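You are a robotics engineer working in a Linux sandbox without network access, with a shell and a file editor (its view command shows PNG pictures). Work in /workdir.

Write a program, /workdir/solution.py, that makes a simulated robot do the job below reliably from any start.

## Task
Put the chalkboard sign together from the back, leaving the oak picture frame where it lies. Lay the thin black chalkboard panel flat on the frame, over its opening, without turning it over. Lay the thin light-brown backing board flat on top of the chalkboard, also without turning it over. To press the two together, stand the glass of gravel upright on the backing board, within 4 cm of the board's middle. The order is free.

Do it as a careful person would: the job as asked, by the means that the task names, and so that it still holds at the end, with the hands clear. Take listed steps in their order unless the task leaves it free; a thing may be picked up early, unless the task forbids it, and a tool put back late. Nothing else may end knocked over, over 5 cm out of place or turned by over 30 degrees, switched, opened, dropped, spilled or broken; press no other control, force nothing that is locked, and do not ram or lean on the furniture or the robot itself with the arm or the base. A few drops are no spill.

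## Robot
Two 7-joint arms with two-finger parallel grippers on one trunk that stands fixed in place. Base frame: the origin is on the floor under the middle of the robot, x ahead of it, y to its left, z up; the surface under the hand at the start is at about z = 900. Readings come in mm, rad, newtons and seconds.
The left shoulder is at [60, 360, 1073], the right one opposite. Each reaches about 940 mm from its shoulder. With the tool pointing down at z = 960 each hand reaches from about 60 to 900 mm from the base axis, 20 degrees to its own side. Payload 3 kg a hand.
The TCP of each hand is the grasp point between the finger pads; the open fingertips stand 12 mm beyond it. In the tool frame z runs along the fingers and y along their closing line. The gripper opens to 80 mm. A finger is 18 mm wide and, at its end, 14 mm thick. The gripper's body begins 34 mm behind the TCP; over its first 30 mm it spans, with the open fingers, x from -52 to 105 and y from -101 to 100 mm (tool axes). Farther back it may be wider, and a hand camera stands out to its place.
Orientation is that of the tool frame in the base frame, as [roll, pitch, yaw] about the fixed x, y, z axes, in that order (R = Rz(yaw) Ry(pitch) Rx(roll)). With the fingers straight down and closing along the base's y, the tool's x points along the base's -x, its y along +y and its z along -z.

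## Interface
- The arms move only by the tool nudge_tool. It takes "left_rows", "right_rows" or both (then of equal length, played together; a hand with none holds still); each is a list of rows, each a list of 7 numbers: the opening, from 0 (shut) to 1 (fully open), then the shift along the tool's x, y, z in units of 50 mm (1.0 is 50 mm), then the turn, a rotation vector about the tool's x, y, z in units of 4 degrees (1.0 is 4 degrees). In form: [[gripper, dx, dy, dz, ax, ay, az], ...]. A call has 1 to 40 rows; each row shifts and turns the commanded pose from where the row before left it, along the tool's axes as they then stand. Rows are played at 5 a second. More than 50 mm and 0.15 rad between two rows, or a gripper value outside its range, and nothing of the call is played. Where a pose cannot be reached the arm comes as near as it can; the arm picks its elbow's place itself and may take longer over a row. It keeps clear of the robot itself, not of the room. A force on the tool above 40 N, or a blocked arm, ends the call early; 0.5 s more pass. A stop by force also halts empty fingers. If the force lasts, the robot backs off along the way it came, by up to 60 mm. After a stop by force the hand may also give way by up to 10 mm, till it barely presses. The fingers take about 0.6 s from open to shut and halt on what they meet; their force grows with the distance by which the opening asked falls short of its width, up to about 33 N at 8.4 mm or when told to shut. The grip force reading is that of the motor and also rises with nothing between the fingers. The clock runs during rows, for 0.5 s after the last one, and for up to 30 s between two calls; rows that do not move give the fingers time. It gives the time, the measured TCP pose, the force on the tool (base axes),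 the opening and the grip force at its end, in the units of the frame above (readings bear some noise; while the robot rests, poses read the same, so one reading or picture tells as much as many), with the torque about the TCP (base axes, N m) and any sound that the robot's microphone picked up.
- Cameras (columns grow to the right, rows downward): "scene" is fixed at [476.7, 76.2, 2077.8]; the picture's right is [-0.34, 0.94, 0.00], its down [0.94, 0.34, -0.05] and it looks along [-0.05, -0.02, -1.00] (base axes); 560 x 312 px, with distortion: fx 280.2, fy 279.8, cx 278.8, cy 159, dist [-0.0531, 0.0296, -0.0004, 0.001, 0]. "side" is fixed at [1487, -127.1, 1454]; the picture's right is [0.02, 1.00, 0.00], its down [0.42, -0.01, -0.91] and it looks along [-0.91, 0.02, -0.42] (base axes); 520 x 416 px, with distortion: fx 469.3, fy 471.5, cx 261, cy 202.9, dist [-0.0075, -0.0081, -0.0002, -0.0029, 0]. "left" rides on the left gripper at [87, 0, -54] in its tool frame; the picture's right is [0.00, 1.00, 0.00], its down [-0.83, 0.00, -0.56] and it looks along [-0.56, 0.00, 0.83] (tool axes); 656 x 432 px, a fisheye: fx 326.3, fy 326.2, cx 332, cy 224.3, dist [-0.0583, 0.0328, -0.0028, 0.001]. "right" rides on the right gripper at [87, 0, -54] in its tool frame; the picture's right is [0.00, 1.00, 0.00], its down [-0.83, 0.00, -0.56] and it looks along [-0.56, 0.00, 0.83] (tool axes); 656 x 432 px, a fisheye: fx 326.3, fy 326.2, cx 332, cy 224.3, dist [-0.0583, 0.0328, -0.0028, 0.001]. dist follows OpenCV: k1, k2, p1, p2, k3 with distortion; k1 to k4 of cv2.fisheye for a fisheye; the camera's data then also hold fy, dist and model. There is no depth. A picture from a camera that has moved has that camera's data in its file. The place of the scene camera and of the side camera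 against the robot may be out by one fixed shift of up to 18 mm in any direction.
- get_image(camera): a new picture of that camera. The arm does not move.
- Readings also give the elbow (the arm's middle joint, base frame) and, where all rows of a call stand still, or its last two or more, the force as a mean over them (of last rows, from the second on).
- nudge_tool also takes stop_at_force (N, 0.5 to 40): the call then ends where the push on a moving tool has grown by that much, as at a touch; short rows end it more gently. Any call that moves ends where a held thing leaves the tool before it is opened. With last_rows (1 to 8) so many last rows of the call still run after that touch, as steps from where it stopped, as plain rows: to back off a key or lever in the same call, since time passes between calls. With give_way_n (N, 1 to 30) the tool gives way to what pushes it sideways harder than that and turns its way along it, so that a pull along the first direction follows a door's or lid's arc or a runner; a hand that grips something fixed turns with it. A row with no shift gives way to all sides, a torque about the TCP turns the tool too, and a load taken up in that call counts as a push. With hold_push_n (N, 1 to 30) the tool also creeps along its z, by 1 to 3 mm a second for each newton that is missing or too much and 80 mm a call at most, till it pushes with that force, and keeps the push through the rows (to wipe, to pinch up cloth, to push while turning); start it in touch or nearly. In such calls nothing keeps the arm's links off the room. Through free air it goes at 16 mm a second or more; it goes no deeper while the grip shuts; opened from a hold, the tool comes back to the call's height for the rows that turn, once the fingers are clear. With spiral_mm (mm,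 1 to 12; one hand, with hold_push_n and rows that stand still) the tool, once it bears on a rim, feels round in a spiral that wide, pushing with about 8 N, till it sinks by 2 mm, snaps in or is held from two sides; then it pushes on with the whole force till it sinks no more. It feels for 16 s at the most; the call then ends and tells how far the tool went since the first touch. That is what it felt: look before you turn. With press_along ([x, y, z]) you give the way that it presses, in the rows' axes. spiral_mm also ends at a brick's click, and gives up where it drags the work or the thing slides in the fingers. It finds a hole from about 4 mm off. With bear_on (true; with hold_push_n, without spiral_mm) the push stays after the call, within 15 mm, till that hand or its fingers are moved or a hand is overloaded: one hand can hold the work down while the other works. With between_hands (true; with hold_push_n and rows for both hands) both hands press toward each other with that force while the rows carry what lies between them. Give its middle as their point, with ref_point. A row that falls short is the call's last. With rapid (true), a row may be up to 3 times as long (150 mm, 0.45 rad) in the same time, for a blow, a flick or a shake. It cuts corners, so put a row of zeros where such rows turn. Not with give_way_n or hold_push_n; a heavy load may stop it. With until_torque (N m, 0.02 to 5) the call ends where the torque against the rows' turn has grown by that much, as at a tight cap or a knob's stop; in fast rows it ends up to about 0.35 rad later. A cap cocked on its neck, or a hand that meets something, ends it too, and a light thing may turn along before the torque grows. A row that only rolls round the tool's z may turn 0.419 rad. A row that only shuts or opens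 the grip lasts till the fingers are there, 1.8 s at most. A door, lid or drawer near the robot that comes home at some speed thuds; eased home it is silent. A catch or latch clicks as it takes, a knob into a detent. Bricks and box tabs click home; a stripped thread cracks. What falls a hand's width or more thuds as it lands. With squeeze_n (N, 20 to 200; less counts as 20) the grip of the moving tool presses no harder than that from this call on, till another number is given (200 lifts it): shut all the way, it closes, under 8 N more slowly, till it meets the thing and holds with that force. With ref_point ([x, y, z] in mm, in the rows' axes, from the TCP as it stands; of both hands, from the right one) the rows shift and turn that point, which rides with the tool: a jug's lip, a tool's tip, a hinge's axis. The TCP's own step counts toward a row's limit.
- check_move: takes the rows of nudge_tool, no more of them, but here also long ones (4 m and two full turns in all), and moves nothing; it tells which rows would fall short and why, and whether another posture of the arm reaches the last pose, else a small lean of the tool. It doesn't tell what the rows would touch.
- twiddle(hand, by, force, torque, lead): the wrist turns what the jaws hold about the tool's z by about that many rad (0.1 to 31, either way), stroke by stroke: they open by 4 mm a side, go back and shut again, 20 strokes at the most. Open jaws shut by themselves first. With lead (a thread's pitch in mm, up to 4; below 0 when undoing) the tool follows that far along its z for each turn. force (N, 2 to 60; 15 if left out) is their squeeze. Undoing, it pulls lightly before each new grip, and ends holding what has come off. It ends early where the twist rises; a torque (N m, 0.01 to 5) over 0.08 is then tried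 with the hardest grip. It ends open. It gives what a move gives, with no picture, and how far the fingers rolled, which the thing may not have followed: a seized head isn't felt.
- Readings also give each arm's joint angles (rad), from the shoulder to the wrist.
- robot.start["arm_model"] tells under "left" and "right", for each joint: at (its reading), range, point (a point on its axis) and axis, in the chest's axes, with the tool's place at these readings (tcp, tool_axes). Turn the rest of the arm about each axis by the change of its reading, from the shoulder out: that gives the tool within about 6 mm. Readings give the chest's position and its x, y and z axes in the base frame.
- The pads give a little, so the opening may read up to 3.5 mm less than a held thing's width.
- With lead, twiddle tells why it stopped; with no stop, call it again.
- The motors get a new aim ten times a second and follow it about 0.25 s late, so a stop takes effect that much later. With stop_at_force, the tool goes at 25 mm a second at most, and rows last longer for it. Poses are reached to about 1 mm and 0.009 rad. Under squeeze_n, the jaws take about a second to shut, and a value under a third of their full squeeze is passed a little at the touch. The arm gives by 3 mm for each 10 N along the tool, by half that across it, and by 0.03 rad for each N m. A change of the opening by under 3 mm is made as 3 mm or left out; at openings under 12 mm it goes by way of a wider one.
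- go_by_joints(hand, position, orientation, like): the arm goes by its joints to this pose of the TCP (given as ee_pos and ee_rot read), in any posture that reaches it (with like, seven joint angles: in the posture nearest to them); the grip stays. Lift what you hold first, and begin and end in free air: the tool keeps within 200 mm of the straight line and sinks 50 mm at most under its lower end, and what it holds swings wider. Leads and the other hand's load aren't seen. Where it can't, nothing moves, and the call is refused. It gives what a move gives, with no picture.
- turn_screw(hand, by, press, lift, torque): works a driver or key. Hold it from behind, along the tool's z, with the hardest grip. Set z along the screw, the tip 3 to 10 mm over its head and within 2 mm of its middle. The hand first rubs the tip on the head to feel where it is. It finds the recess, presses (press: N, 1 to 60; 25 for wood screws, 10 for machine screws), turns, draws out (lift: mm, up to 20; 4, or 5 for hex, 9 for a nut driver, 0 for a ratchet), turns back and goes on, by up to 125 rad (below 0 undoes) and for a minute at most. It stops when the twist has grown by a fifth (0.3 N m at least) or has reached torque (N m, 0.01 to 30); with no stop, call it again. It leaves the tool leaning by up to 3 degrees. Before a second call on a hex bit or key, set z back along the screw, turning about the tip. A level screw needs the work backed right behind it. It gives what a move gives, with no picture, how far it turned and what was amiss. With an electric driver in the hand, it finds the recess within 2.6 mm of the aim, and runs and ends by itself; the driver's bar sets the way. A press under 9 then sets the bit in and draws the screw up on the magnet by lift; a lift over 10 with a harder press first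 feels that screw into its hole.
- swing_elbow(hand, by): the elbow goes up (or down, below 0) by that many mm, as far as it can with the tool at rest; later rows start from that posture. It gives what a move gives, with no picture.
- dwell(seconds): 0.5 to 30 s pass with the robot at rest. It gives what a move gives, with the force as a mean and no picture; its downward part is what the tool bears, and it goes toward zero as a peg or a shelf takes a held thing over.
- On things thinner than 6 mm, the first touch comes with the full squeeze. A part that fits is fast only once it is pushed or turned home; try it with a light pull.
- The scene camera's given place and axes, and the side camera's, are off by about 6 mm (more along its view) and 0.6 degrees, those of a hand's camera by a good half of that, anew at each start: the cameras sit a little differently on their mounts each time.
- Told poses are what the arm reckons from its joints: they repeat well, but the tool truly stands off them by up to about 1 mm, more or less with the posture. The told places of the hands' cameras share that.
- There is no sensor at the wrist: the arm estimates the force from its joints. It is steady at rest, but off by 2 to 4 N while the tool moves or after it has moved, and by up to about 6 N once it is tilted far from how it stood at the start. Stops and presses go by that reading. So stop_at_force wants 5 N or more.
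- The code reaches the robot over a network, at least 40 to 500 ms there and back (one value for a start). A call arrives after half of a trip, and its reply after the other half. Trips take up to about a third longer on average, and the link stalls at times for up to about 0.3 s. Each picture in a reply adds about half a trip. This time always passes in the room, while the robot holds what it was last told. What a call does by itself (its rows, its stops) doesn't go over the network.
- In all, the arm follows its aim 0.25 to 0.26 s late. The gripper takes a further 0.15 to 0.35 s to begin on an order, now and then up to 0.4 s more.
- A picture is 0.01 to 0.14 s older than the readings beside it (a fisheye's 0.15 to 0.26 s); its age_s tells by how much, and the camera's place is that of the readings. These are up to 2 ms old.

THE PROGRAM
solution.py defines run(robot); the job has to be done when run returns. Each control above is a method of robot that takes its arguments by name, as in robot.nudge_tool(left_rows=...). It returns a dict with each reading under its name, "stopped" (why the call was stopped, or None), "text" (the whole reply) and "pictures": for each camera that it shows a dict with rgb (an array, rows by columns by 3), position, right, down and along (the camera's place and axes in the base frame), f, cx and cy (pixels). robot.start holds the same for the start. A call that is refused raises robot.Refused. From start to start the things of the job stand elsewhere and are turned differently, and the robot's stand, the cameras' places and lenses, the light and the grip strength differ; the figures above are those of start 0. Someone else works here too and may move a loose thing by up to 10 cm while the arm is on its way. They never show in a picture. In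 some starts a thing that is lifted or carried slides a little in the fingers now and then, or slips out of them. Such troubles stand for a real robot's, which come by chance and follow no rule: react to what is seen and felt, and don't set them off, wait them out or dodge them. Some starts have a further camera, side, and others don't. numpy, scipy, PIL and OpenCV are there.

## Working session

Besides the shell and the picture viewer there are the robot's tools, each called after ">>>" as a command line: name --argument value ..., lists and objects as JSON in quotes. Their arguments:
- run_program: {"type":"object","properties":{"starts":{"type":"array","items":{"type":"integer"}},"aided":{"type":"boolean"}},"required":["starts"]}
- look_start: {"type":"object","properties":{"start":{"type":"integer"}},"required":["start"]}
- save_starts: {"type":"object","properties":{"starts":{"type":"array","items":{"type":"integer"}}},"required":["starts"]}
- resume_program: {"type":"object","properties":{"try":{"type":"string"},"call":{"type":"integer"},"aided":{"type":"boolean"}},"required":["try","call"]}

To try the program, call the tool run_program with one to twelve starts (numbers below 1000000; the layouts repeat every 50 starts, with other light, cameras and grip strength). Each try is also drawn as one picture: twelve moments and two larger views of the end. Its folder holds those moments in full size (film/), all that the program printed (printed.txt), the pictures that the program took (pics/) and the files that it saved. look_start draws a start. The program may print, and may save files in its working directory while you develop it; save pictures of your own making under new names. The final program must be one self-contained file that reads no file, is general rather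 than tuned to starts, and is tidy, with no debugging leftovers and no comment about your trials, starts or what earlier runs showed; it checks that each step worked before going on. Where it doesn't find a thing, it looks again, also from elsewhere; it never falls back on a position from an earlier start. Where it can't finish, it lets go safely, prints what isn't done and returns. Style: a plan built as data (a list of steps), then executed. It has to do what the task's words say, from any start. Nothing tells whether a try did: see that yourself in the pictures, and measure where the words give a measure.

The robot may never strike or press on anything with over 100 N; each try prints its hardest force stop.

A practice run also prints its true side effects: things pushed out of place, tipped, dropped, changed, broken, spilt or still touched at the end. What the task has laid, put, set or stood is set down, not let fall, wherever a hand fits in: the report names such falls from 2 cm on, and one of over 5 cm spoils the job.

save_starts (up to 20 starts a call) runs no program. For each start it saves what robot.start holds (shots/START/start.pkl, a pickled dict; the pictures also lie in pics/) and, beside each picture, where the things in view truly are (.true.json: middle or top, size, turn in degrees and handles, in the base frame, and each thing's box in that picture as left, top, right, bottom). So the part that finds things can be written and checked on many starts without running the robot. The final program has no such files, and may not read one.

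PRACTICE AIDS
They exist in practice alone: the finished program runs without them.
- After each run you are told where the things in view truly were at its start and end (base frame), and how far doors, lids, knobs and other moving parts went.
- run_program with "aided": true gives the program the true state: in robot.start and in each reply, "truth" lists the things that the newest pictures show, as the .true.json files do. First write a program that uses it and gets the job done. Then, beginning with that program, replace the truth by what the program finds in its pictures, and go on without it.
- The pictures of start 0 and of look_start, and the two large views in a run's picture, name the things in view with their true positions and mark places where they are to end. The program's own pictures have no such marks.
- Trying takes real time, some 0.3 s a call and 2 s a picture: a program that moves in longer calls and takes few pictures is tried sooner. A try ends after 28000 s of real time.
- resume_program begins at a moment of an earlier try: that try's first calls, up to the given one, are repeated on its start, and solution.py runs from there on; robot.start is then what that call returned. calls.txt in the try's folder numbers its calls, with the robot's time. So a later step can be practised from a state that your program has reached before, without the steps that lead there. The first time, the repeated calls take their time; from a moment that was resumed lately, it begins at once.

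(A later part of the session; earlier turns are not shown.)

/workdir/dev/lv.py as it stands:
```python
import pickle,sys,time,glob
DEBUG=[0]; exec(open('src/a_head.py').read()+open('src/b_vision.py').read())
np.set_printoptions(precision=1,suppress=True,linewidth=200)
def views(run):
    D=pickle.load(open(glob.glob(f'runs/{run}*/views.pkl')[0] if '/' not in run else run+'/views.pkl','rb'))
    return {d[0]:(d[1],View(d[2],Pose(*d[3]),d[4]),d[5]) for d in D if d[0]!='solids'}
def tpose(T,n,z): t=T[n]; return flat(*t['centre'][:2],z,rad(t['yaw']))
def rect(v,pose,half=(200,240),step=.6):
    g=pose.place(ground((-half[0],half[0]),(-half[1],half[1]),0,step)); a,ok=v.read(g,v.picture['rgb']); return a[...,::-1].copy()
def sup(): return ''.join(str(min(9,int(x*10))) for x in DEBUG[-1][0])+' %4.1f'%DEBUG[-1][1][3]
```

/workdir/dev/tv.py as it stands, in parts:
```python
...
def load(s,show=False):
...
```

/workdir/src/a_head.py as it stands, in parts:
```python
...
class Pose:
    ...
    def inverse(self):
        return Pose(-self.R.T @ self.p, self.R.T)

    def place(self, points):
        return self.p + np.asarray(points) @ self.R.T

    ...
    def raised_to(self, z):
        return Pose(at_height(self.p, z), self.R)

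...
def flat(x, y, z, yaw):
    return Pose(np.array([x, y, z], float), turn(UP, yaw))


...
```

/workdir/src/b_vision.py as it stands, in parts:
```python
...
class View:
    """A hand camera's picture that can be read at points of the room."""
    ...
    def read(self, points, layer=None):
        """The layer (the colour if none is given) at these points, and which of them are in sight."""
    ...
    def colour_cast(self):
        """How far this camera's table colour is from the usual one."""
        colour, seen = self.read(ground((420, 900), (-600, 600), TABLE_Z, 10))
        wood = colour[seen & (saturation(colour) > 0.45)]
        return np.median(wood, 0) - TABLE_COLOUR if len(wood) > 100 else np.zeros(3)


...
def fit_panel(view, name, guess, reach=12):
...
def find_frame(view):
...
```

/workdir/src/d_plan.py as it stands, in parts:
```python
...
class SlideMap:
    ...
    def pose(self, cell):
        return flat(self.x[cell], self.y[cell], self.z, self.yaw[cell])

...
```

>>> run_program --starts '[30,31,32,33,34,35,36,37,38,39]'

```text
start 30: the program ran to its end; ended at 408 s after 214 calls; force stops 0; side effects: none; picture: runs/033_start30/film.png
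truly, at the start (base frame, mm): chalkboard panel middle [437.0, 329.0, 901.0], turned -94.0 degrees; oak picture frame middle [596.0, -46.0, 921.0], turned 179.0 degrees; backing board middle [420.0, -450.0, 901.0], turned 180.0 degrees; glass of gravel middle [945.0, -146.0, 950.0], turned 3.0 degrees; cordless glue gun middle [743.0, 242.0, 1025.0], turned -14.0 degrees; glue gun trigger middle [721.0, 248.0, 1038.0], slid to -0.0 (shut 0.0, open 14.0); battery pack middle [696.0, 254.0, 923.0], turned -14.0 degrees; cotton rag middle [617.0, -522.0, 907.0], its own corners [[573.0, -435.0, 907.0], [582.0, -638.0, 909.0], [694.0, -610.0, 901.0], [643.0, -408.0, 901.0]], 44% lying open; small foam pumpkin middle [780.0, 472.0, 921.0], turned -90.0 degrees
truly, at the end (base frame, mm): chalkboard panel middle [596.0, -46.0, 938.0], turned 179.0 degrees; oak picture frame middle [596.0, -46.0, 921.0], turned 179.0 degrees; backing board middle [597.0, -46.0, 940.0], turned 179.0 degrees; glass of gravel middle [600.0, -42.0, 991.0], turned 3.0 degrees; cordless glue gun middle [743.0, 242.0, 1025.0], turned -14.0 degrees; glue gun trigger middle [721.0, 248.0, 1038.0], slid to -0.0 (shut 0.0, open 14.0); battery pack middle [696.0, 254.0, 923.0], turned -14.0 degrees
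truly, parts that move: glue gun trigger slides from 0 (shut) to 14 (open) mm: -0 at the start, -0 to -0 on the way, -0 at the end; glue gun switch slides from 0 (shut) to 11 (open) mm: 11 at the start, 11 to 11 on the way, 11 at the end; staple gun lever turns from 0 (shut) to 25 (open) degrees: -0 at the start, -0 to -0 on the way, -0 at the end
The sign is put together and the glass stands on it.

start 31: the program ran to its end; ended at 373 s after 199 calls; force stops 0; side effects: none; picture: runs/033_start31/film.png
truly, at the start (base frame, mm): chalkboard panel middle [470.0, 392.0, 901.0], turned 177.0 degrees; oak picture frame middle [530.0, -50.0, 921.0], turned 0.0 degrees; backing board middle [470.0, -450.0, 901.0], turned 180.0 degrees; glass of gravel middle [768.0, -226.0, 950.0], turned -69.0 degrees; cordless glue gun middle [793.0, 242.0, 1025.0], turned -14.0 degrees; glue gun trigger middle [771.0, 248.0, 1038.0], slid to -0.0 (shut 0.0, open 14.0); cotton rag middle [667.0, -522.0, 907.0], its own corners [[623.0, -435.0, 907.0], [632.0, -638.0, 909.0], [744.0, -610.0, 901.0], [693.0, -408.0, 901.0]], 44% lying open; battery pack middle [746.0, 254.0, 923.0], turned -14.0 degrees; masking tape middle [600.0, -745.0, 912.0], turned -70.0 degrees; chalk marker middle [689.0, -720.0, 908.0], turned 2.0 degrees; berry sprig middle [442.0, -801.0, 912.0], turned -20.0 degrees; pencil middle [715.0, -736.0, 904.0], turned 86.0 degrees; lettering sheet middle [855.0, -512.0, 900.0], its own corners [[719.0, -400.0, 900.0], [712.0, -615.0, 900.0], [991.0, -625.0, 900.0], [998.0, -409.0, 900.0]], 100% lying open; marker cap middle [692.0, -773.0, 909.0], turned 2.0 degrees
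truly, at the end (base frame, mm): chalkboard panel middle [531.0, -49.0, 938.0], turned -180.0 degrees; oak picture frame middle [530.0, -50.0, 921.0], turned 0.0 degrees; backing board middle [531.0, -51.0, 940.0], turned 180.0 degrees; glass of gravel middle [531.0, -49.0, 991.0], turned -69.0 degrees; cordless glue gun middle [793.0, 242.0, 1025.0], turned -14.0 degrees; glue gun trigger middle [771.0, 248.0, 1038.0], slid to -0.0 (shut 0.0, open 14.0)
truly, parts that move: glue gun trigger slides from 0 (shut) to 14 (open) mm: -0 at the start, -0 to -0 on the way, -0 at the end; glue gun switch slides from 0 (shut) to 11 (open) mm: 11 at the start, 11 to 11 on the way, 11 at the end; staple gun lever turns from 0 (shut) to 25 (open) degrees: -0 at the start, -0 to -0 on the way, -0 at the end
The sign is put together and the glass stands on it.

start 32: the program ran to its end; ended at 383 s after 204 calls; force stops 0; side effects: none; picture: runs/033_start32/film.png
truly, at the start (base frame, mm): chalkboard panel middle [493.0, 473.0, 901.0], turned 1.0 degrees; oak picture frame middle [530.0, 0.0, 921.0], turned 0.0 degrees; backing board middle [470.0, -400.0, 901.0], turned 180.0 degrees; glass of gravel middle [794.0, 150.0, 950.0], turned -69.0 degrees; cordless glue gun middle [793.0, 292.0, 1025.0], turned -14.0 degrees; glue gun trigger middle [771.0, 298.0, 1038.0], slid to -0.0 (shut 0.0, open 14.0); battery pack middle [746.0, 304.0, 923.0], turned -14.0 degrees; cotton rag middle [667.0, -472.0, 907.0], its own corners [[623.0, -385.0, 907.0], [632.0, -588.0, 909.0], [744.0, -560.0, 901.0], [693.0, -358.0, 901.0]], 44% lying open; small foam pumpkin middle [830.0, 522.0, 921.0], turned -90.0 degrees
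truly, at the end (base frame, mm): chalkboard panel middle [530.0, 0.0, 938.0], turned 0.0 degrees; oak picture frame middle [530.0, 0.0, 921.0], turned 0.0 degrees; backing board middle [529.0, -1.0, 940.0], turned 180.0 degrees; glass of gravel middle [528.0, -1.0, 991.0], turned -69.0 degrees; cordless glue gun middle [793.0, 292.0, 1025.0], turned -14.0 degrees; glue gun trigger middle [771.0, 298.0, 1038.0], slid to -0.0 (shut 0.0, open 14.0)
truly, parts that move: glue gun trigger slides from 0 (shut) to 14 (open) mm: -0 at the start, -0 to -0 on the way, -0 at the end; glue gun switch slides from 0 (shut) to 11 (open) mm: 11 at the start, 11 to 11 on the way, 11 at the end
Could not slide the chalkboard to the table's edge: the chalkboard is not seen where it was
The sign is put together and the glass stands on it.

start 33: the program ran to its end; ended at 345 s after 202 calls; force stops 0; side effects: none; picture: runs/033_start33/film.png
truly, at the start (base frame, mm): chalkboard panel middle [370.0, 410.0, 901.0], turned 0.0 degrees; oak picture frame middle [430.0, 0.0, 921.0], turned 0.0 degrees; backing board middle [370.0, -400.0, 901.0], turned 180.0 degrees; glass of gravel middle [671.0, -150.0, 950.0], turned 57.0 degrees; cotton rag middle [567.0, -472.0, 907.0], its own corners [[523.0, -385.0, 907.0], [532.0, -588.0, 909.0], [644.0, -560.0, 901.0], [593.0, -358.0, 901.0]], 44% lying open; cordless glue gun middle [693.0, 292.0, 1025.0], turned -14.0 degrees; glue gun trigger middle [671.0, 298.0, 1038.0], slid to -0.0 (shut 0.0, open 14.0); battery pack middle [646.0, 304.0, 923.0], turned -14.0 degrees; lettering sheet middle [755.0, -462.0, 900.0], its own corners [[619.0, -350.0, 900.0], [612.0, -565.0, 900.0], [891.0, -575.0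, 900.0], [898.0, -359.0, 900.0]], 100% lying open; chalk marker middle [589.0, -670.0, 908.0], turned 2.0 degrees; masking tape middle [500.0, -695.0, 912.0], turned -70.0 degrees
truly, at the end (base frame, mm): chalkboard panel middle [430.0, 0.0, 938.0], turned 0.0 degrees; oak picture frame middle [430.0, 0.0, 921.0], turned 0.0 degrees; backing board middle [430.0, -1.0, 943.0], turned -179.0 degrees; glass of gravel middle [431.0, 1.0, 994.0], turned 57.0 degrees; cordless glue gun middle [693.0, 292.0, 1025.0], turned -14.0 degrees; glue gun trigger middle [671.0, 298.0, 1038.0], slid to -0.0 (shut 0.0, open 14.0); battery pack middle [646.0, 304.0, 923.0], turned -14.0 degrees
truly, parts that move: glue gun trigger slides from 0 (shut) to 14 (open) mm: -0 at the start, -0 to -0 on the way, -0 at the end; glue gun switch slides from 0 (shut) to 11 (open) mm: 11 at the start, 11 to 11 on the way, 11 at the end; staple gun lever turns from 0 (shut) to 25 (open) degrees: -0 at the start, -0 to -0 on the way, -0 at the end
The sign is put together and the glass stands on it.

start 34: the program ran to its end; ended at 342 s after 195 calls; force stops 0; side effects: none; picture: runs/033_start34/film.png
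truly, at the start (base frame, mm): chalkboard panel middle [420.0, 460.0, 901.0], turned 0.0 degrees; oak picture frame middle [480.0, 50.0, 921.0], turned 0.0 degrees; backing board middle [420.0, -350.0, 901.0], turned -180.0 degrees; glass of gravel middle [779.0, 187.0, 950.0], turned 75.0 degrees; cotton rag middle [617.0, -422.0, 907.0], its own corners [[573.0, -335.0, 907.0], [582.0, -538.0, 909.0], [694.0, -510.0, 901.0], [643.0, -308.0, 901.0]], 44% lying open; cordless glue gun middle [743.0, 343.0, 1025.0], turned -14.0 degrees; glue gun switch middle [704.0, 379.0, 1088.0], slid to 11.0 (shut 0.0, open 11.0); glue gun trigger middle [721.0, 348.0, 1038.0], slid to -0.0 (shut 0.0, open 14.0); battery pack middle [696.0, 354.0, 923.0], turned -14.0 degrees; lettering sheet middle [805.0, -412.0, 900.0], its own corners [[669.0, -299.0, 900.0], [662.0, -515.0, 900.0], [941.0, -524.0, 900.0], [948.0, -309.0, 900.0]], 100% lying open; chalk marker middle [639.0, -620.0, 908.0], turned 2.0 degrees; staple gun lever middle [932.0, -296.0, 911.0], turned to -0.0 degrees (shut 0.0, open 25.0); masking tape middle [550.0, -645.0, 912.0], turned -70.0 degrees; pencil middle [665.0, -635.0, 904.0], turned 86.0 degrees
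truly, at the end (base frame, mm): chalkboard panel middle [479.0, 50.0, 938.0], turned 0.0 degrees; oak picture frame middle [480.0, 50.0, 921.0], turned 0.0 degrees; backing board middle [479.0, 49.0, 940.0], turned 180.0 degrees; glass of gravel middle [478.0, 52.0, 991.0], turned 76.0 degrees; glue gun switch middle [704.0, 379.0, 1088.0], slid to 11.0 (shut 0.0, open 11.0); cordless glue gun middle [743.0, 343.0, 1025.0], turned -14.0 degrees; glue gun trigger middle [721.0, 348.0, 1038.0], slid to -0.0 (shut 0.0, open 14.0); battery pack middle [696.0, 354.0, 923.0], turned -14.0 degrees
truly, parts that move: glue gun switch slides from 0 (shut) to 11 (open) mm: 11 at the start, 11 to 11 on the way, 11 at the end; glue gun trigger slides from 0 (shut) to 14 (open) mm: -0 at the start, -0 to -0 on the way, -0 at the end; staple gun lever turns from 0 (shut) to 25 (open) degrees: -0 at the start, -0 to -0 on the way, -0 at the end
The sign is put together and the glass stands on it.

start 35: the program ran to its end; ended at 518 s after 253 calls; force stops 0; side effects: none; picture: runs/033_start35/film.png
truly, at the start (base frame, mm): chalkboard panel middle [428.0, 301.0, 901.0], turned -172.0 degrees; oak picture frame middle [480.0, -100.0, 921.0], turned 0.0 degrees; backing board middle [420.0, -500.0, 901.0], turned -180.0 degrees; glass of gravel middle [895.0, -40.0, 950.0], turned -156.0 degrees; cotton rag middle [617.0, -572.0, 907.0], its own corners [[573.0, -485.0, 907.0], [582.0, -688.0, 909.0], [694.0, -660.0, 901.0], [643.0, -458.0, 901.0]], 44% lying open; lettering sheet middle [805.0, -562.0, 900.0], its own corners [[669.0, -449.0, 900.0], [662.0, -665.0, 900.0], [941.0, -674.0, 900.0], [948.0, -459.0, 900.0]], 100% lying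 open; glue gun switch middle [704.0, 229.0, 1088.0], slid to 11.0 (shut 0.0, open 11.0); cordless glue gun middle [743.0, 193.0, 1025.0], turned -14.0 degrees; glue gun trigger middle [721.0, 198.0, 1038.0], slid to -0.0 (shut 0.0, open 14.0)
truly, at the end (base frame, mm): chalkboard panel middle [480.0, -100.0, 938.0], turned -180.0 degrees; oak picture frame middle [480.0, -100.0, 921.0], turned 0.0 degrees; backing board middle [480.0, -100.0, 940.0], turned 180.0 degrees; glass of gravel middle [481.0, -97.0, 991.0], turned -156.0 degrees; glue gun switch middle [704.0, 229.0, 1088.0], slid to 11.0 (shut 0.0, open 11.0); cordless glue gun middle [743.0, 193.0, 1025.0], turned -14.0 degrees; glue gun trigger middle [721.0, 198.0, 1038.0], slid to -0.0 (shut 0.0, open 14.0)
truly, parts that move: glue gun switch slides from 0 (shut) to 11 (open) mm: 11 at the start, 11 to 11 on the way, 11 at the end; glue gun trigger slides from 0 (shut) to 14 (open) mm: -0 at the start, -0 to -0 on the way, -0 at the end; staple gun lever turns from 0 (shut) to 25 (open) degrees: -0 at the start, -0 to -0 on the way, -0 at the end
Could not pick up the chalkboard: the chalkboard does not sit in the fingers as it was gripped
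The sign is put together and the glass stands on it.

start 36: the program ran to its end; ended at 453 s after 240 calls; force stops 0; side effects: none; picture: runs/033_start36/film.png
truly, at the start (base frame, mm): chalkboard panel middle [420.0, 360.0, 901.0], turned 0.0 degrees; oak picture frame middle [480.0, -50.0, 921.0], turned 0.0 degrees; backing board middle [420.0, -450.0, 901.0], turned 180.0 degrees; glass of gravel middle [780.0, -208.0, 950.0], turned -168.0 degrees; cotton rag middle [617.0, -522.0, 907.0], its own corners [[573.0, -435.0, 907.0], [582.0, -638.0, 909.0], [694.0, -610.0, 901.0], [643.0, -408.0, 901.0]], 44% lying open; masking tape middle [550.0, -745.0, 912.0], turned -70.0 degrees; glue gun switch middle [704.0, 279.0, 1088.0], slid to 11.0 (shut 0.0, open 11.0); cordless glue gun middle [743.0, 242.0, 1025.0], turned -14.0 degrees
truly, at the end (base frame, mm): chalkboard panel middle [480.0, -49.0, 938.0], turned 0.0 degrees; oak picture frame middle [480.0, -50.0, 921.0], turned 0.0 degrees; backing board middle [479.0, -51.0, 940.0], turned 180.0 degrees; glass of gravel middle [482.0, -49.0, 991.0], turned -168.0 degrees; glue gun switch middle [704.0, 279.0, 1088.0], slid to 11.0 (shut 0.0, open 11.0); cordless glue gun middle [743.0, 242.0, 1025.0], turned -14.0 degrees; glue gun trigger middle [721.0, 248.0, 1038.0], slid to -0.0 (shut 0.0, open 14.0); battery pack middle [696.0, 254.0, 923.0], turned -14.0 degrees
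truly, parts that move: glue gun switch slides from 0 (shut) to 11 (open) mm: 11 at the start, 11 to 11 on the way, 11 at the end; glue gun trigger slides from 0 (shut) to 14 (open) mm: -0 at the start, -0 to -0 on the way, -0 at the end; staple gun lever turns from 0 (shut) to 25 (open) degrees: -0 at the start, -0 to -0 on the way, -0 at the end
Could not pick up the chalkboard: the chalkboard does not sit in the fingers as it was gripped
The sign is put together and the glass stands on it.

start 37: the program ran to its end; ended at 479 s after 236 calls; force stops 0; side effects: none; picture: runs/033_start37/film.png
truly, at the start (base frame, mm): chalkboard panel middle [375.0, 460.0, 901.0], turned -177.0 degrees; oak picture frame middle [476.0, -25.0, 921.0], turned -92.0 degrees; backing board middle [370.0, -400.0, 901.0], turned 180.0 degrees; glass of gravel middle [635.0, -264.0, 950.0], turned 11.0 degrees; cotton rag middle [567.0, -472.0, 907.0], its own corners [[523.0, -385.0, 907.0], [532.0, -588.0, 909.0], [644.0, -560.0, 901.0], [593.0, -358.0, 901.0]], 44% lying open; cordless glue gun middle [693.0, 292.0, 1025.0], turned -14.0 degrees; glue gun trigger middle [671.0, 298.0, 1038.0], slid to -0.0 (shut 0.0, open 14.0); battery pack middle [646.0, 304.0, 923.0], turned -14.0 degrees; chalk marker middle [589.0, -670.0, 908.0], turned 2.0 degrees; masking tape middle [500.0, -695.0, 912.0], turned -70.0 degrees; lettering sheet middle [755.0, -462.0, 900.0], its own corners [[619.0, -350.0, 900.0], [612.0, -565.0, 900.0], [891.0, -575.0, 900.0], [898.0, -359.0, 900.0]], 100% lying open; pencil middle [615.0, -686.0, 904.0], turned 86.0 degrees; marker cap middle [592.0, -723.0, 909.0], turned 2.0 degrees; berry sprig middle [342.0, -751.0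, 912.0], turned -20.0 degrees; silk dahlia middle [694.0, -691.0, 921.0], turned -70.0 degrees
truly, at the end (base frame, mm): chalkboard panel middle [477.0, -26.0, 938.0], turned 88.0 degrees; oak picture frame middle [476.0, -25.0, 921.0], turned -92.0 degrees; backing board middle [476.0, -26.0, 940.0], turned -92.0 degrees; glass of gravel middle [479.0, -23.0, 991.0], turned 10.0 degrees; cordless glue gun middle [693.0, 292.0, 1025.0], turned -14.0 degrees; glue gun trigger middle [671.0, 298.0, 1038.0], slid to -0.0 (shut 0.0, open 14.0); battery pack middle [646.0, 304.0, 923.0], turned -14.0 degrees
truly, parts that move: glue gun trigger slides from 0 (shut) to 14 (open) mm: -0 at the start, -0 to -0 on the way, -0 at the end; glue gun switch slides from 0 (shut) to 11 (open) mm: 11 at the start, 11 to 11 on the way, 11 at the end; staple gun lever turns from 0 (shut) to 25 (open) degrees: -0 at the start, -0 to -0 on the way, -0 at the end
Could not pick up the chalkboard: the chalkboard does not sit in the fingers as it was gripped
The sign is put together and the glass stands on it.

start 38: the program ran to its end; ended at 373 s after 190 calls; force stops 0; side effects: none; picture: runs/033_start38/film.png
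truly, at the start (base frame, mm): chalkboard panel middle [420.0, 410.0, 901.0], turned 0.0 degrees; oak picture frame middle [438.0, -3.0, 921.0], turned -176.0 degrees; backing board middle [420.0, -400.0, 901.0], turned -180.0 degrees; glass of gravel middle [802.0, -232.0, 950.0], turned -136.0 degrees; cordless glue gun middle [743.0, 293.0, 1025.0], turned -14.0 degrees; glue gun trigger middle [721.0, 298.0, 1038.0], slid to -0.0 (shut 0.0, open 14.0); cotton rag middle [617.0, -472.0, 907.0], its own corners [[573.0, -385.0, 907.0], [582.0, -588.0, 909.0], [694.0, -560.0, 901.0], [643.0, -358.0, 901.0]], 44% lying open; battery pack middle [696.0, 304.0, 923.0], turned -14.0 degrees; lettering sheet middle [805.0, -462.0, 900.0], its own corners [[669.0, -349.0, 900.0], [662.0, -565.0, 900.0], [941.0, -574.0, 900.0], [948.0, -359.0, 900.0]], 100% lying open
truly, at the end (base frame, mm): chalkboard panel middle [438.0, -4.0, 938.0], turned 4.0 degrees; oak picture frame middle [438.0, -3.0, 921.0], turned -176.0 degrees; backing board middle [438.0, -4.0, 940.0], turned -176.0 degrees; glass of gravel middle [439.0, -2.0, 991.0], turned -137.0 degrees; cordless glue gun middle [743.0, 293.0, 1025.0], turned -14.0 degrees; glue gun trigger middle [721.0, 298.0, 1038.0], slid to -0.0 (shut 0.0, open 14.0); battery pack middle [696.0, 304.0, 923.0], turned -14.0 degrees
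truly, parts that move: glue gun trigger slides from 0 (shut) to 14 (open) mm: -0 at the start, -0 to -0 on the way, -0 at the end; glue gun switch slides from 0 (shut) to 11 (open) mm: 11 at the start, 11 to 11 on the way, 11 at the end; staple gun lever turns from 0 (shut) to 25 (open) degrees: -0 at the start, -0 to -0 on the way, -0 at the end
The sign is put together and the glass stands on it.

start 39: the program ran to its end; ended at 415 s after 231 calls; force stops 0; side effects: none; picture: runs/033_start39/film.png
truly, at the start (base frame, mm): chalkboard panel middle [370.0, 460.0, 901.0], turned 0.0 degrees; oak picture frame middle [430.0, 50.0, 921.0], turned 0.0 degrees; backing board middle [370.0, -350.0, 901.0], turned 180.0 degrees; glass of gravel middle [836.0, -125.0, 950.0], turned -3.0 degrees; cordless glue gun middle [693.0, 342.0, 1025.0], turned -14.0 degrees; glue gun trigger middle [671.0, 348.0, 1038.0], slid to -0.0 (shut 0.0, open 14.0); cotton rag middle [567.0, -422.0, 907.0], its own corners [[523.0, -335.0, 907.0], [532.0, -538.0, 909.0], [644.0, -510.0, 901.0], [593.0, -308.0, 901.0]], 44% lying open; battery pack middle [646.0, 354.0, 923.0], turned -14.0 degrees; lettering sheet middle [755.0, -412.0, 900.0], its own corners [[619.0, -300.0, 900.0], [612.0, -515.0, 900.0], [891.0, -525.0, 900.0], [898.0, -309.0, 900.0]], 100% lying open; staple gun lever middle [882.0, -296.0, 911.0], turned to -0.0 degrees (shut 0.0, open 25.0); chalk marker middle [589.0, -620.0, 908.0], turned 2.0 degrees
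truly, at the end (base frame, mm): chalkboard panel middle [431.0, 50.0, 938.0], turned 0.0 degrees; oak picture frame middle [430.0, 50.0, 921.0], turned 0.0 degrees; backing board middle [430.0, 50.0, 940.0], turned 180.0 degrees; glass of gravel middle [430.0, 52.0, 991.0], turned -4.0 degrees; cordless glue gun middle [693.0, 342.0, 1025.0], turned -14.0 degrees; glue gun trigger middle [671.0, 348.0, 1038.0], slid to -0.0 (shut 0.0, open 14.0); battery pack middle [646.0, 354.0, 923.0], turned -14.0 degrees; cotton rag middle [567.0, -422.0, 907.0], its own corners [[523.0, -335.0, 907.0], [531.0, -538.0, 909.0], [644.0, -510.0, 901.0], [593.0, -308.0, 901.0]], 44% lying open
truly, parts that move: glue gun trigger slides from 0 (shut) to 14 (open) mm: -0 at the start, -0 to -0 on the way, -0 at the end; staple gun lever turns from 0 (shut) to 25 (open) degrees: -0 at the start, -0 to -0 on the way, -0 at the end; glue gun switch slides from 0 (shut) to 11 (open) mm: 11 at the start, 11 to 11 on the way, 11 at the end
Could not pick up the backing board: the backing board does not sit in the fingers as it was gripped
The sign is put together and the glass stands on it.
```

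```bash
cd /workdir; ls runs/033_start33/pics | grep png | tr '\n' ' '; sed -n '125,175p' runs/033_start33/calls.txt | awk '{printf "%s:%s:%s ", $1,$2,substr($4,1,5)}'; grep -h "seated\|touch.*seat" runs/03[012]*/log.txt | grep seated | sed 's/.*seat., //; s/array//' | awk '{print}' | cut -c1-80 | head -70
```

```text
000_left.png 000_right.png 000_scene.png 000_side.png 003_left.png 006_right.png 009_left.png 013_left.png 017_right.png 020_right.png 024_left.png 026_right.png 031_right.png 034_left.png 041_right.png 047_left.png 051_right.png 063_right.png 073_right.png 077_right.png 085_right.png 088_right.png 106_right.png 115_right.png 123_right.png 131_right.png 136_right.png 142_left.png 147_right.png 151_left.png 161_left.png 170_left.png 173_left.png 181_left.png 197_left.png 205_left.png 209_right.png 213_right.png 219_right.png 222_right.png 225_right.png 236_right.png 125:216.6:nudge 126:218.4:nudge 127:220.4:dwell 128:223.2:nudge 129:225.3:nudge 130:226.7:nudge 131:232.6:nudge 132:233.6:dwell 133:233.7:get_i 134:236.3:nudge 135:238.1:nudge 136:240.2:dwell 137:241.7:nudge 138:243.9:nudge 139:245.9:dwell 140:247.0:dwell 141:247.0:get_i 142:249.0:nudge 143:250.0:dwell 144:250.1:get_i 145:251.3:nudge 146:252.8:nudge 147:254.8:nudge 148:257.3:nudge 149:259.1:nudge 150:260.1:dwell 151:260.2:get_i 152:261.5:nudge 153:262.6:nudge 154:265.6:nudge 155:267.9:nudge 156:271.5:nudge 157:273.2:nudge 158:276.8:nudge 159:279.7:nudge 160:280.9:nudge 161:282.2:nudge 162:285.0:nudge 163:287.3:nudge 164:288.4:dwell 165:288.4:get_i 166:291.2:nudge 167:294.6:nudge 168:297.5:nudge 169:298.9:nudge 170:301.4:nudge 171:302.4:dwell 172:302.5:get_i 173:305.5:nudge 174:307.1:nudge 175:308.1:dwell ([0.8, 0.5]), -0.3) err [-0.8  0. ] 0.4 | z 938.0 tilt 0
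([-0. , -1.1]), 0.24) err [ 0.5 -0.1] 0.2 | z 940.0 tilt 0
([1. , 0.6]), 0.09) err [-0.5 -0.3] -0.3 | z 938.0 tilt 0
([-0.4, -1.2]), -0.17) err [-0.4  1.4] -0.3 | z 940.0 tilt 0
([ 0.9, -1.1]), 0.2) err [-1.   0.5] -0.4 | z 938.0 tilt 0
([-1.3, -0.4]), -0.08) err [1.9 1.3] -0.5 | z 940.0 tilt 0
([ 1. , -1.4]), 0.01) err [-1.  -1.2] -0.4 | z 938.0 tilt 0
([-1.4,  0.4]), -0.1) err [ 2.  -0.8] -0.4 | z 940.0 tilt 0
([-1.1,  1.1]), -0.06) err [ 0.2 -1. ] 0.1 | z 938.0 tilt 0
([ 0.6, -1.7]), -0.01) err [-0.5  0.1] -0.2 | z 940.0 tilt 0
([-0.6,  0.9]), -0.11) err [-0.8  1.3] -0.3 | z 938.0 tilt 0
([-0. , -0.9]), -0.05) err [0.5 0.8] 0.4 | z 940.0 tilt 0
([-0.3,  0.2]), -0.37) err [ 0.  -1.8] 0.5 | z 938.0 tilt 0
([ 1.2, -0.9]), 0.11) err [-2.1 -0.4] -0.8 | z 940.0 tilt 0
([0.4, 1.3]), 0.18) err [0.5 0.9] -0.5 | z 938.0 tilt 0
([ 0.7, -0.8]), -0.51) err [-0.8  1.2] 0.9 | z 940.0 tilt 0
([0.6, 0.6]), 0.31) err [-0.3 -2.4] -0.4 | z 938.0 tilt 0
([-1.2,  0.6]), -0.52) err [ 1.2 -0.7] -0.1 | z 940.0 tilt 0
([-0.3,  1. ]), -0.03) err [0.7 0.7] -0.0 | z 938.0 tilt 0
([-0. , -1.4]), -0.1) err [0.4 0.7] -0.3 | z 940.0 tilt 0
([-0.3,  0.9]), -0.08) err [ 0.7 -2. ] 0.2 | z 938.0 tilt 0
([-0.3, -1.6]), -0.06) err [3.  3.2] 0.2 | z 940.0 tilt 0
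([0.5, 1.3]), 0.13) err [ 0.7 -0.2] 0.0 | z 938.0 tilt 0
([-0.1, -1.1]), 0.02) err [-1.1  1.2] -0.1 | z 940.0 tilt 0
([1. , 0.4]), -0.26) err [-0.6  0.5] 0.1 | z 938.0 tilt 0
([-0.7, -1.3]), 0.25) err [-0.6  2.4] -0.3 | z 940.0 tilt 0
([1. , 0.8]), -0.14) err [-1.2 -0.1] 0.0 | z 938.0 tilt 0
([-0.2, -1. ]), -0.11) err [-0.2  0.4] -0.1 | z 940.0 tilt 0
([-1.2,  0.4]), -0.06) err [-0.7 -0.8] 0.1 | z 938.0 tilt 0
([-0.2, -1.6]), -0.03) err [1.2 3.1] -0.0 | z 940.0 tilt 0
([-0.1,  0.3]), -0.13) err [-1.3  0.4] 0.1 | z 938.0 tilt 0
([-0.5, -1.2]), 0.03) err [1.8 1.2] -0.3 | z 940.0 tilt 0
([-1.4,  0.1]), 0.12) err [-0.2  0.1] 0.1 | z 938.0 tilt 0
([ 0.3, -0.8]), -0.14) err [0.3 0.6] 0.3 | z 940.0 tilt 0
([0. , 0.5]), -0.34) err [ 0.1 -0. ] 0.5 | z 938.0 tilt 0
([-0.5, -0.4]), 0.32) err [-0.1 -0.9] -0.1 | z 940.0 tilt 0
([0. , 0.2]), -0.1) err [ 0.7 -0.3] 0.0 | z 938.0 tilt 0
([ 0.8, -0.2]), 0.0) err [-2.2  1.1] -0.1 | z 940.0 tilt 0
([0.9, 0.8]), 0.11) err [-2.3 -0.8] 0.2 | z 938.0 tilt 0
([-0.2, -1. ]), -0.24) err [1.5 1.2] 0.3 | z 940.0 tilt 0
([0.3, 1.3]), -0.21) err [ 0.2 -2.4] 0.6 | z 938.0 tilt 0
([-0.5, -0.1]), 0.17) err [-0.5 -1.3] -0.8 | z 940.0 tilt 0
([-0.4,  0.1]), 0.25) err [0.1 0.1] -0.1 | z 938.0 tilt 0
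([ 0.7, -0.5]), -0.31) err [-1.3  0.6] 0.4 | z 940.0 tilt 0
([-0.6,  0.7]), 0.29) err [ 2.1 -1.1] -0.2 | z 938.0 tilt 0
([ 0.2, -1. ]), -0.61) err [-0.6 -1.9] 0.0 | z 940.0 tilt 0
([-0.1, -0.3]), 0.01) err [-0.4 -1.4] -0.3 | z 938.0 tilt 0
([0.2, 0.2]), -0.04) err [1.  0.5] -0.6 | z 940.0 tilt 0
([1. , 1.3]), -0.09) err [ 1.5 -0.2] -0.4 | z 938.0 tilt 0
([ 0.2, -1.6]), 0.14) err [-0.5  1.2] -0.6 | z 940.0 tilt 0
([0.5, 0.1]), 0.49) err [-1.2 -0.5] -0.5 | z 938.0 tilt 0
([ 0.3, -0.9]), -0.39) err [0.6 1.2] -0.1 | z 940.0 tilt 0
([ 1.1, -1.3]), 0.05) err [-1.6  0.3] -0.4 | z 938.0 tilt 0
([-0.6,  1.5]), 0.03) err [ 1.6 -0.3] -0.4 | z 940.0 tilt 0
([0.6, 1. ]), -0.19) err [-0.1  0.6] 0.1 | z 938.0 tilt 0
([-0.3, -2.2]), 0.1) err [-0.3  1.8] -0.1 | z 940.0 tilt 0
```

```bash
cd /workdir; cat > dev/s1.py <<'EOF'
import glob,re,collections
out=collections.defaultdict(list)
for f in sorted(glob.glob('runs/02[1-9]*/log.txt')+glob.glob('runs/03*/log.txt')):
    L=open(f).read().split('\n'); name=None
    for i,l in enumerate(L):
        if 'seat the' in l: name=l.split('seat the ')[1][:5]
        m=re.search(r'rubbed at (9[45]\d\.\d|96\d\.\d) (\d+)',l)
        if m:
            nx=next((x for x in L[i+1:i+4] if ' panel ' in x),None); pv=next((x for x in L[max(i-3,0):i][::-1] if ' panel ' in x),None)
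            if nx and pv:
                g=lambda x:x.split('| z ')[1].replace('.0 tilt ','/')
                out[(name,g(nx),m[2])].append(float(m[1])); out[('trans',name,g(pv),g(nx))].append(1)
for k in sorted(out): print(k, len(out[k]) if k[0]=='trans' else sorted(out[k]))
EOF
python3 dev/s1.py
```

```text
('backi', '940/0', '65') [955.3, 955.4, 955.4, 955.4, 955.5, 955.5, 955.5, 955.6, 955.6, 955.6, 955.6, 955.7, 955.7, 955.7, 955.7, 955.7, 955.8, 955.8, 955.8, 955.9, 955.9, 955.9, 955.9, 955.9, 955.9, 956.0, 956.0, 956.0, 956.0, 956.0, 956.0, 956.0, 956.0, 956.0, 956.1, 956.1, 956.1, 956.1, 956.1, 956.1, 956.1, 956.1, 956.1, 956.1, 956.2, 956.2, 956.2, 956.2, 956.2, 956.2, 956.2, 956.2, 956.2, 956.3, 956.3, 956.3, 956.3, 956.3, 956.3, 956.3, 956.4, 956.4, 956.4, 956.4, 956.4, 956.5, 956.6, 956.6, 956.6, 956.7, 956.8, 956.8, 956.8]
('backi', '942/1', '65') [957.1, 957.7]
('chalk', '938/0', '65') [953.6, 953.6, 953.6, 953.7, 953.7, 953.7, 953.8, 953.8, 953.8, 953.9, 953.9, 953.9, 954.0, 954.0, 954.0, 954.1, 954.1, 954.1, 954.1, 954.1, 954.1, 954.1, 954.1, 954.2, 954.2, 954.2, 954.2, 954.2, 954.2, 954.2, 954.3, 954.3, 954.3, 954.3, 954.3, 954.3, 954.4, 954.4, 954.4, 954.4, 954.4, 954.4, 954.4, 954.4, 954.4, 954.4, 954.4, 954.5, 954.5, 954.5, 954.6, 954.6, 954.8, 954.8, 955.0]
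('chalk', '941/1', '65') [956.7]
('trans', 'backi', '940/0', '940/0') 42
('trans', 'backi', '942/0', '940/0') 14
('trans', 'backi', '942/1', '940/0') 17
('trans', 'backi', '942/1', '942/1') 2
('trans', 'chalk', '938/0', '938/0') 48
('trans', 'chalk', '941/1', '938/0') 7
('trans', 'chalk', '941/1', '941/1') 1
```

```bash
cd /workdir; python3 - <<'EOF'
from PIL import Image
a=[Image.open(f'runs/033_start33/pics/{n}_left.png').crop((160,20,520,340)).resize((720,640),Image.LANCZOS) for n in('197','205')]
o=Image.new('RGB',(1440,640)); o.paste(a[0],(0,0)); o.paste(a[1],(720,0)); o.save('/tmp/a.png')
EOF
```

```text
(no output)
```

View /tmp/a.png

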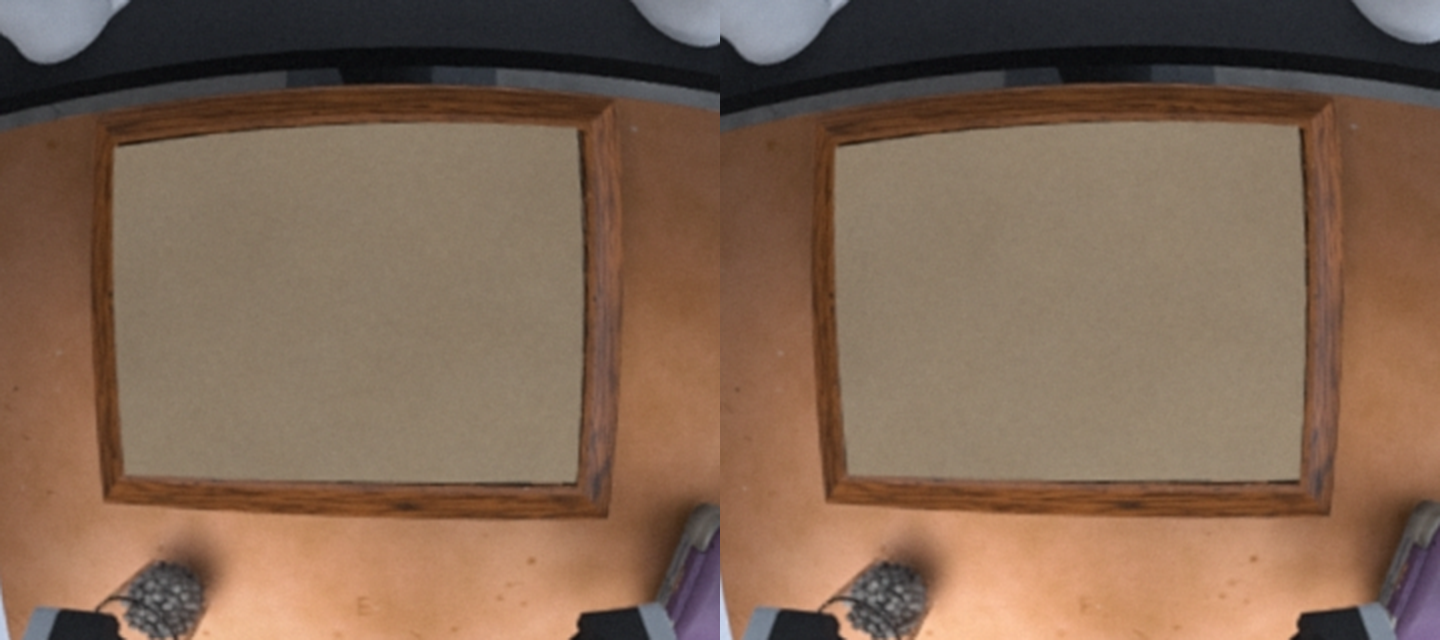

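```bash
cd /workdir; cat > /tmp/t.py <<'EOF'
exec(open('dev/lv.py').read()); import json
from PIL import Image
def pic(n):
    d=json.load(open(f'runs/033_start33/pics/{n}.json')); d['rgb']=np.array(Image.open(f'runs/033_start33/pics/{n}.png').convert('RGB')); return d
o=pic('003_left'); cast=View(o,flat(0,0,0,0),np.zeros(3)).colour_cast()
ims=[]
for n,name in (('173_left','chalkboard'),('197_left','backing board'),('205_left','backing board')):
    v=View(pic(n),flat(0,0,0,0),cast); f=find_frame(v); print(n,'frame',f.pose.p,np.degrees(f.pose.yaw).round(2),sup())
    s=fit_panel(v,name,f.pose.raised_to(939+2*(name!='chalkboard')),reach=14); print('  ',s.pose.p,np.degrees(s.pose.yaw).round(2),sup())
    im=rect(v,s.pose,(170,215),.6); im=np.clip(im*(1.9 if name=='chalkboard' else 1.4),0,255).astype('u1')
    for p in s.pose.inverse().place(s.edge): cv2.circle(im,(int((p[1]+215)/.6),int((p[0]+170)/.6)),1,(0,255,0),-1)
    ims.append(im)
cv2.imwrite('/tmp/a.png',np.hstack([ims[0],ims[2]]))
EOF
python3 /tmp/t.py
```

```text
173_left frame [431.1   1.8 921. ] 0.26 0001  0.5
   [432.6   1.1 939. ] 0.89 9999 -1.0
197_left frame [431.2   2.1 921. ] 0.25 0000  0.1
   [431.9  -1.  941. ] 1.05 9999  1.2
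205_left frame [430.9   1.9 921. ] 0.23 1000 -0.2
   [431.7  -0.3 941. ] 0.99 9999  1.2
```

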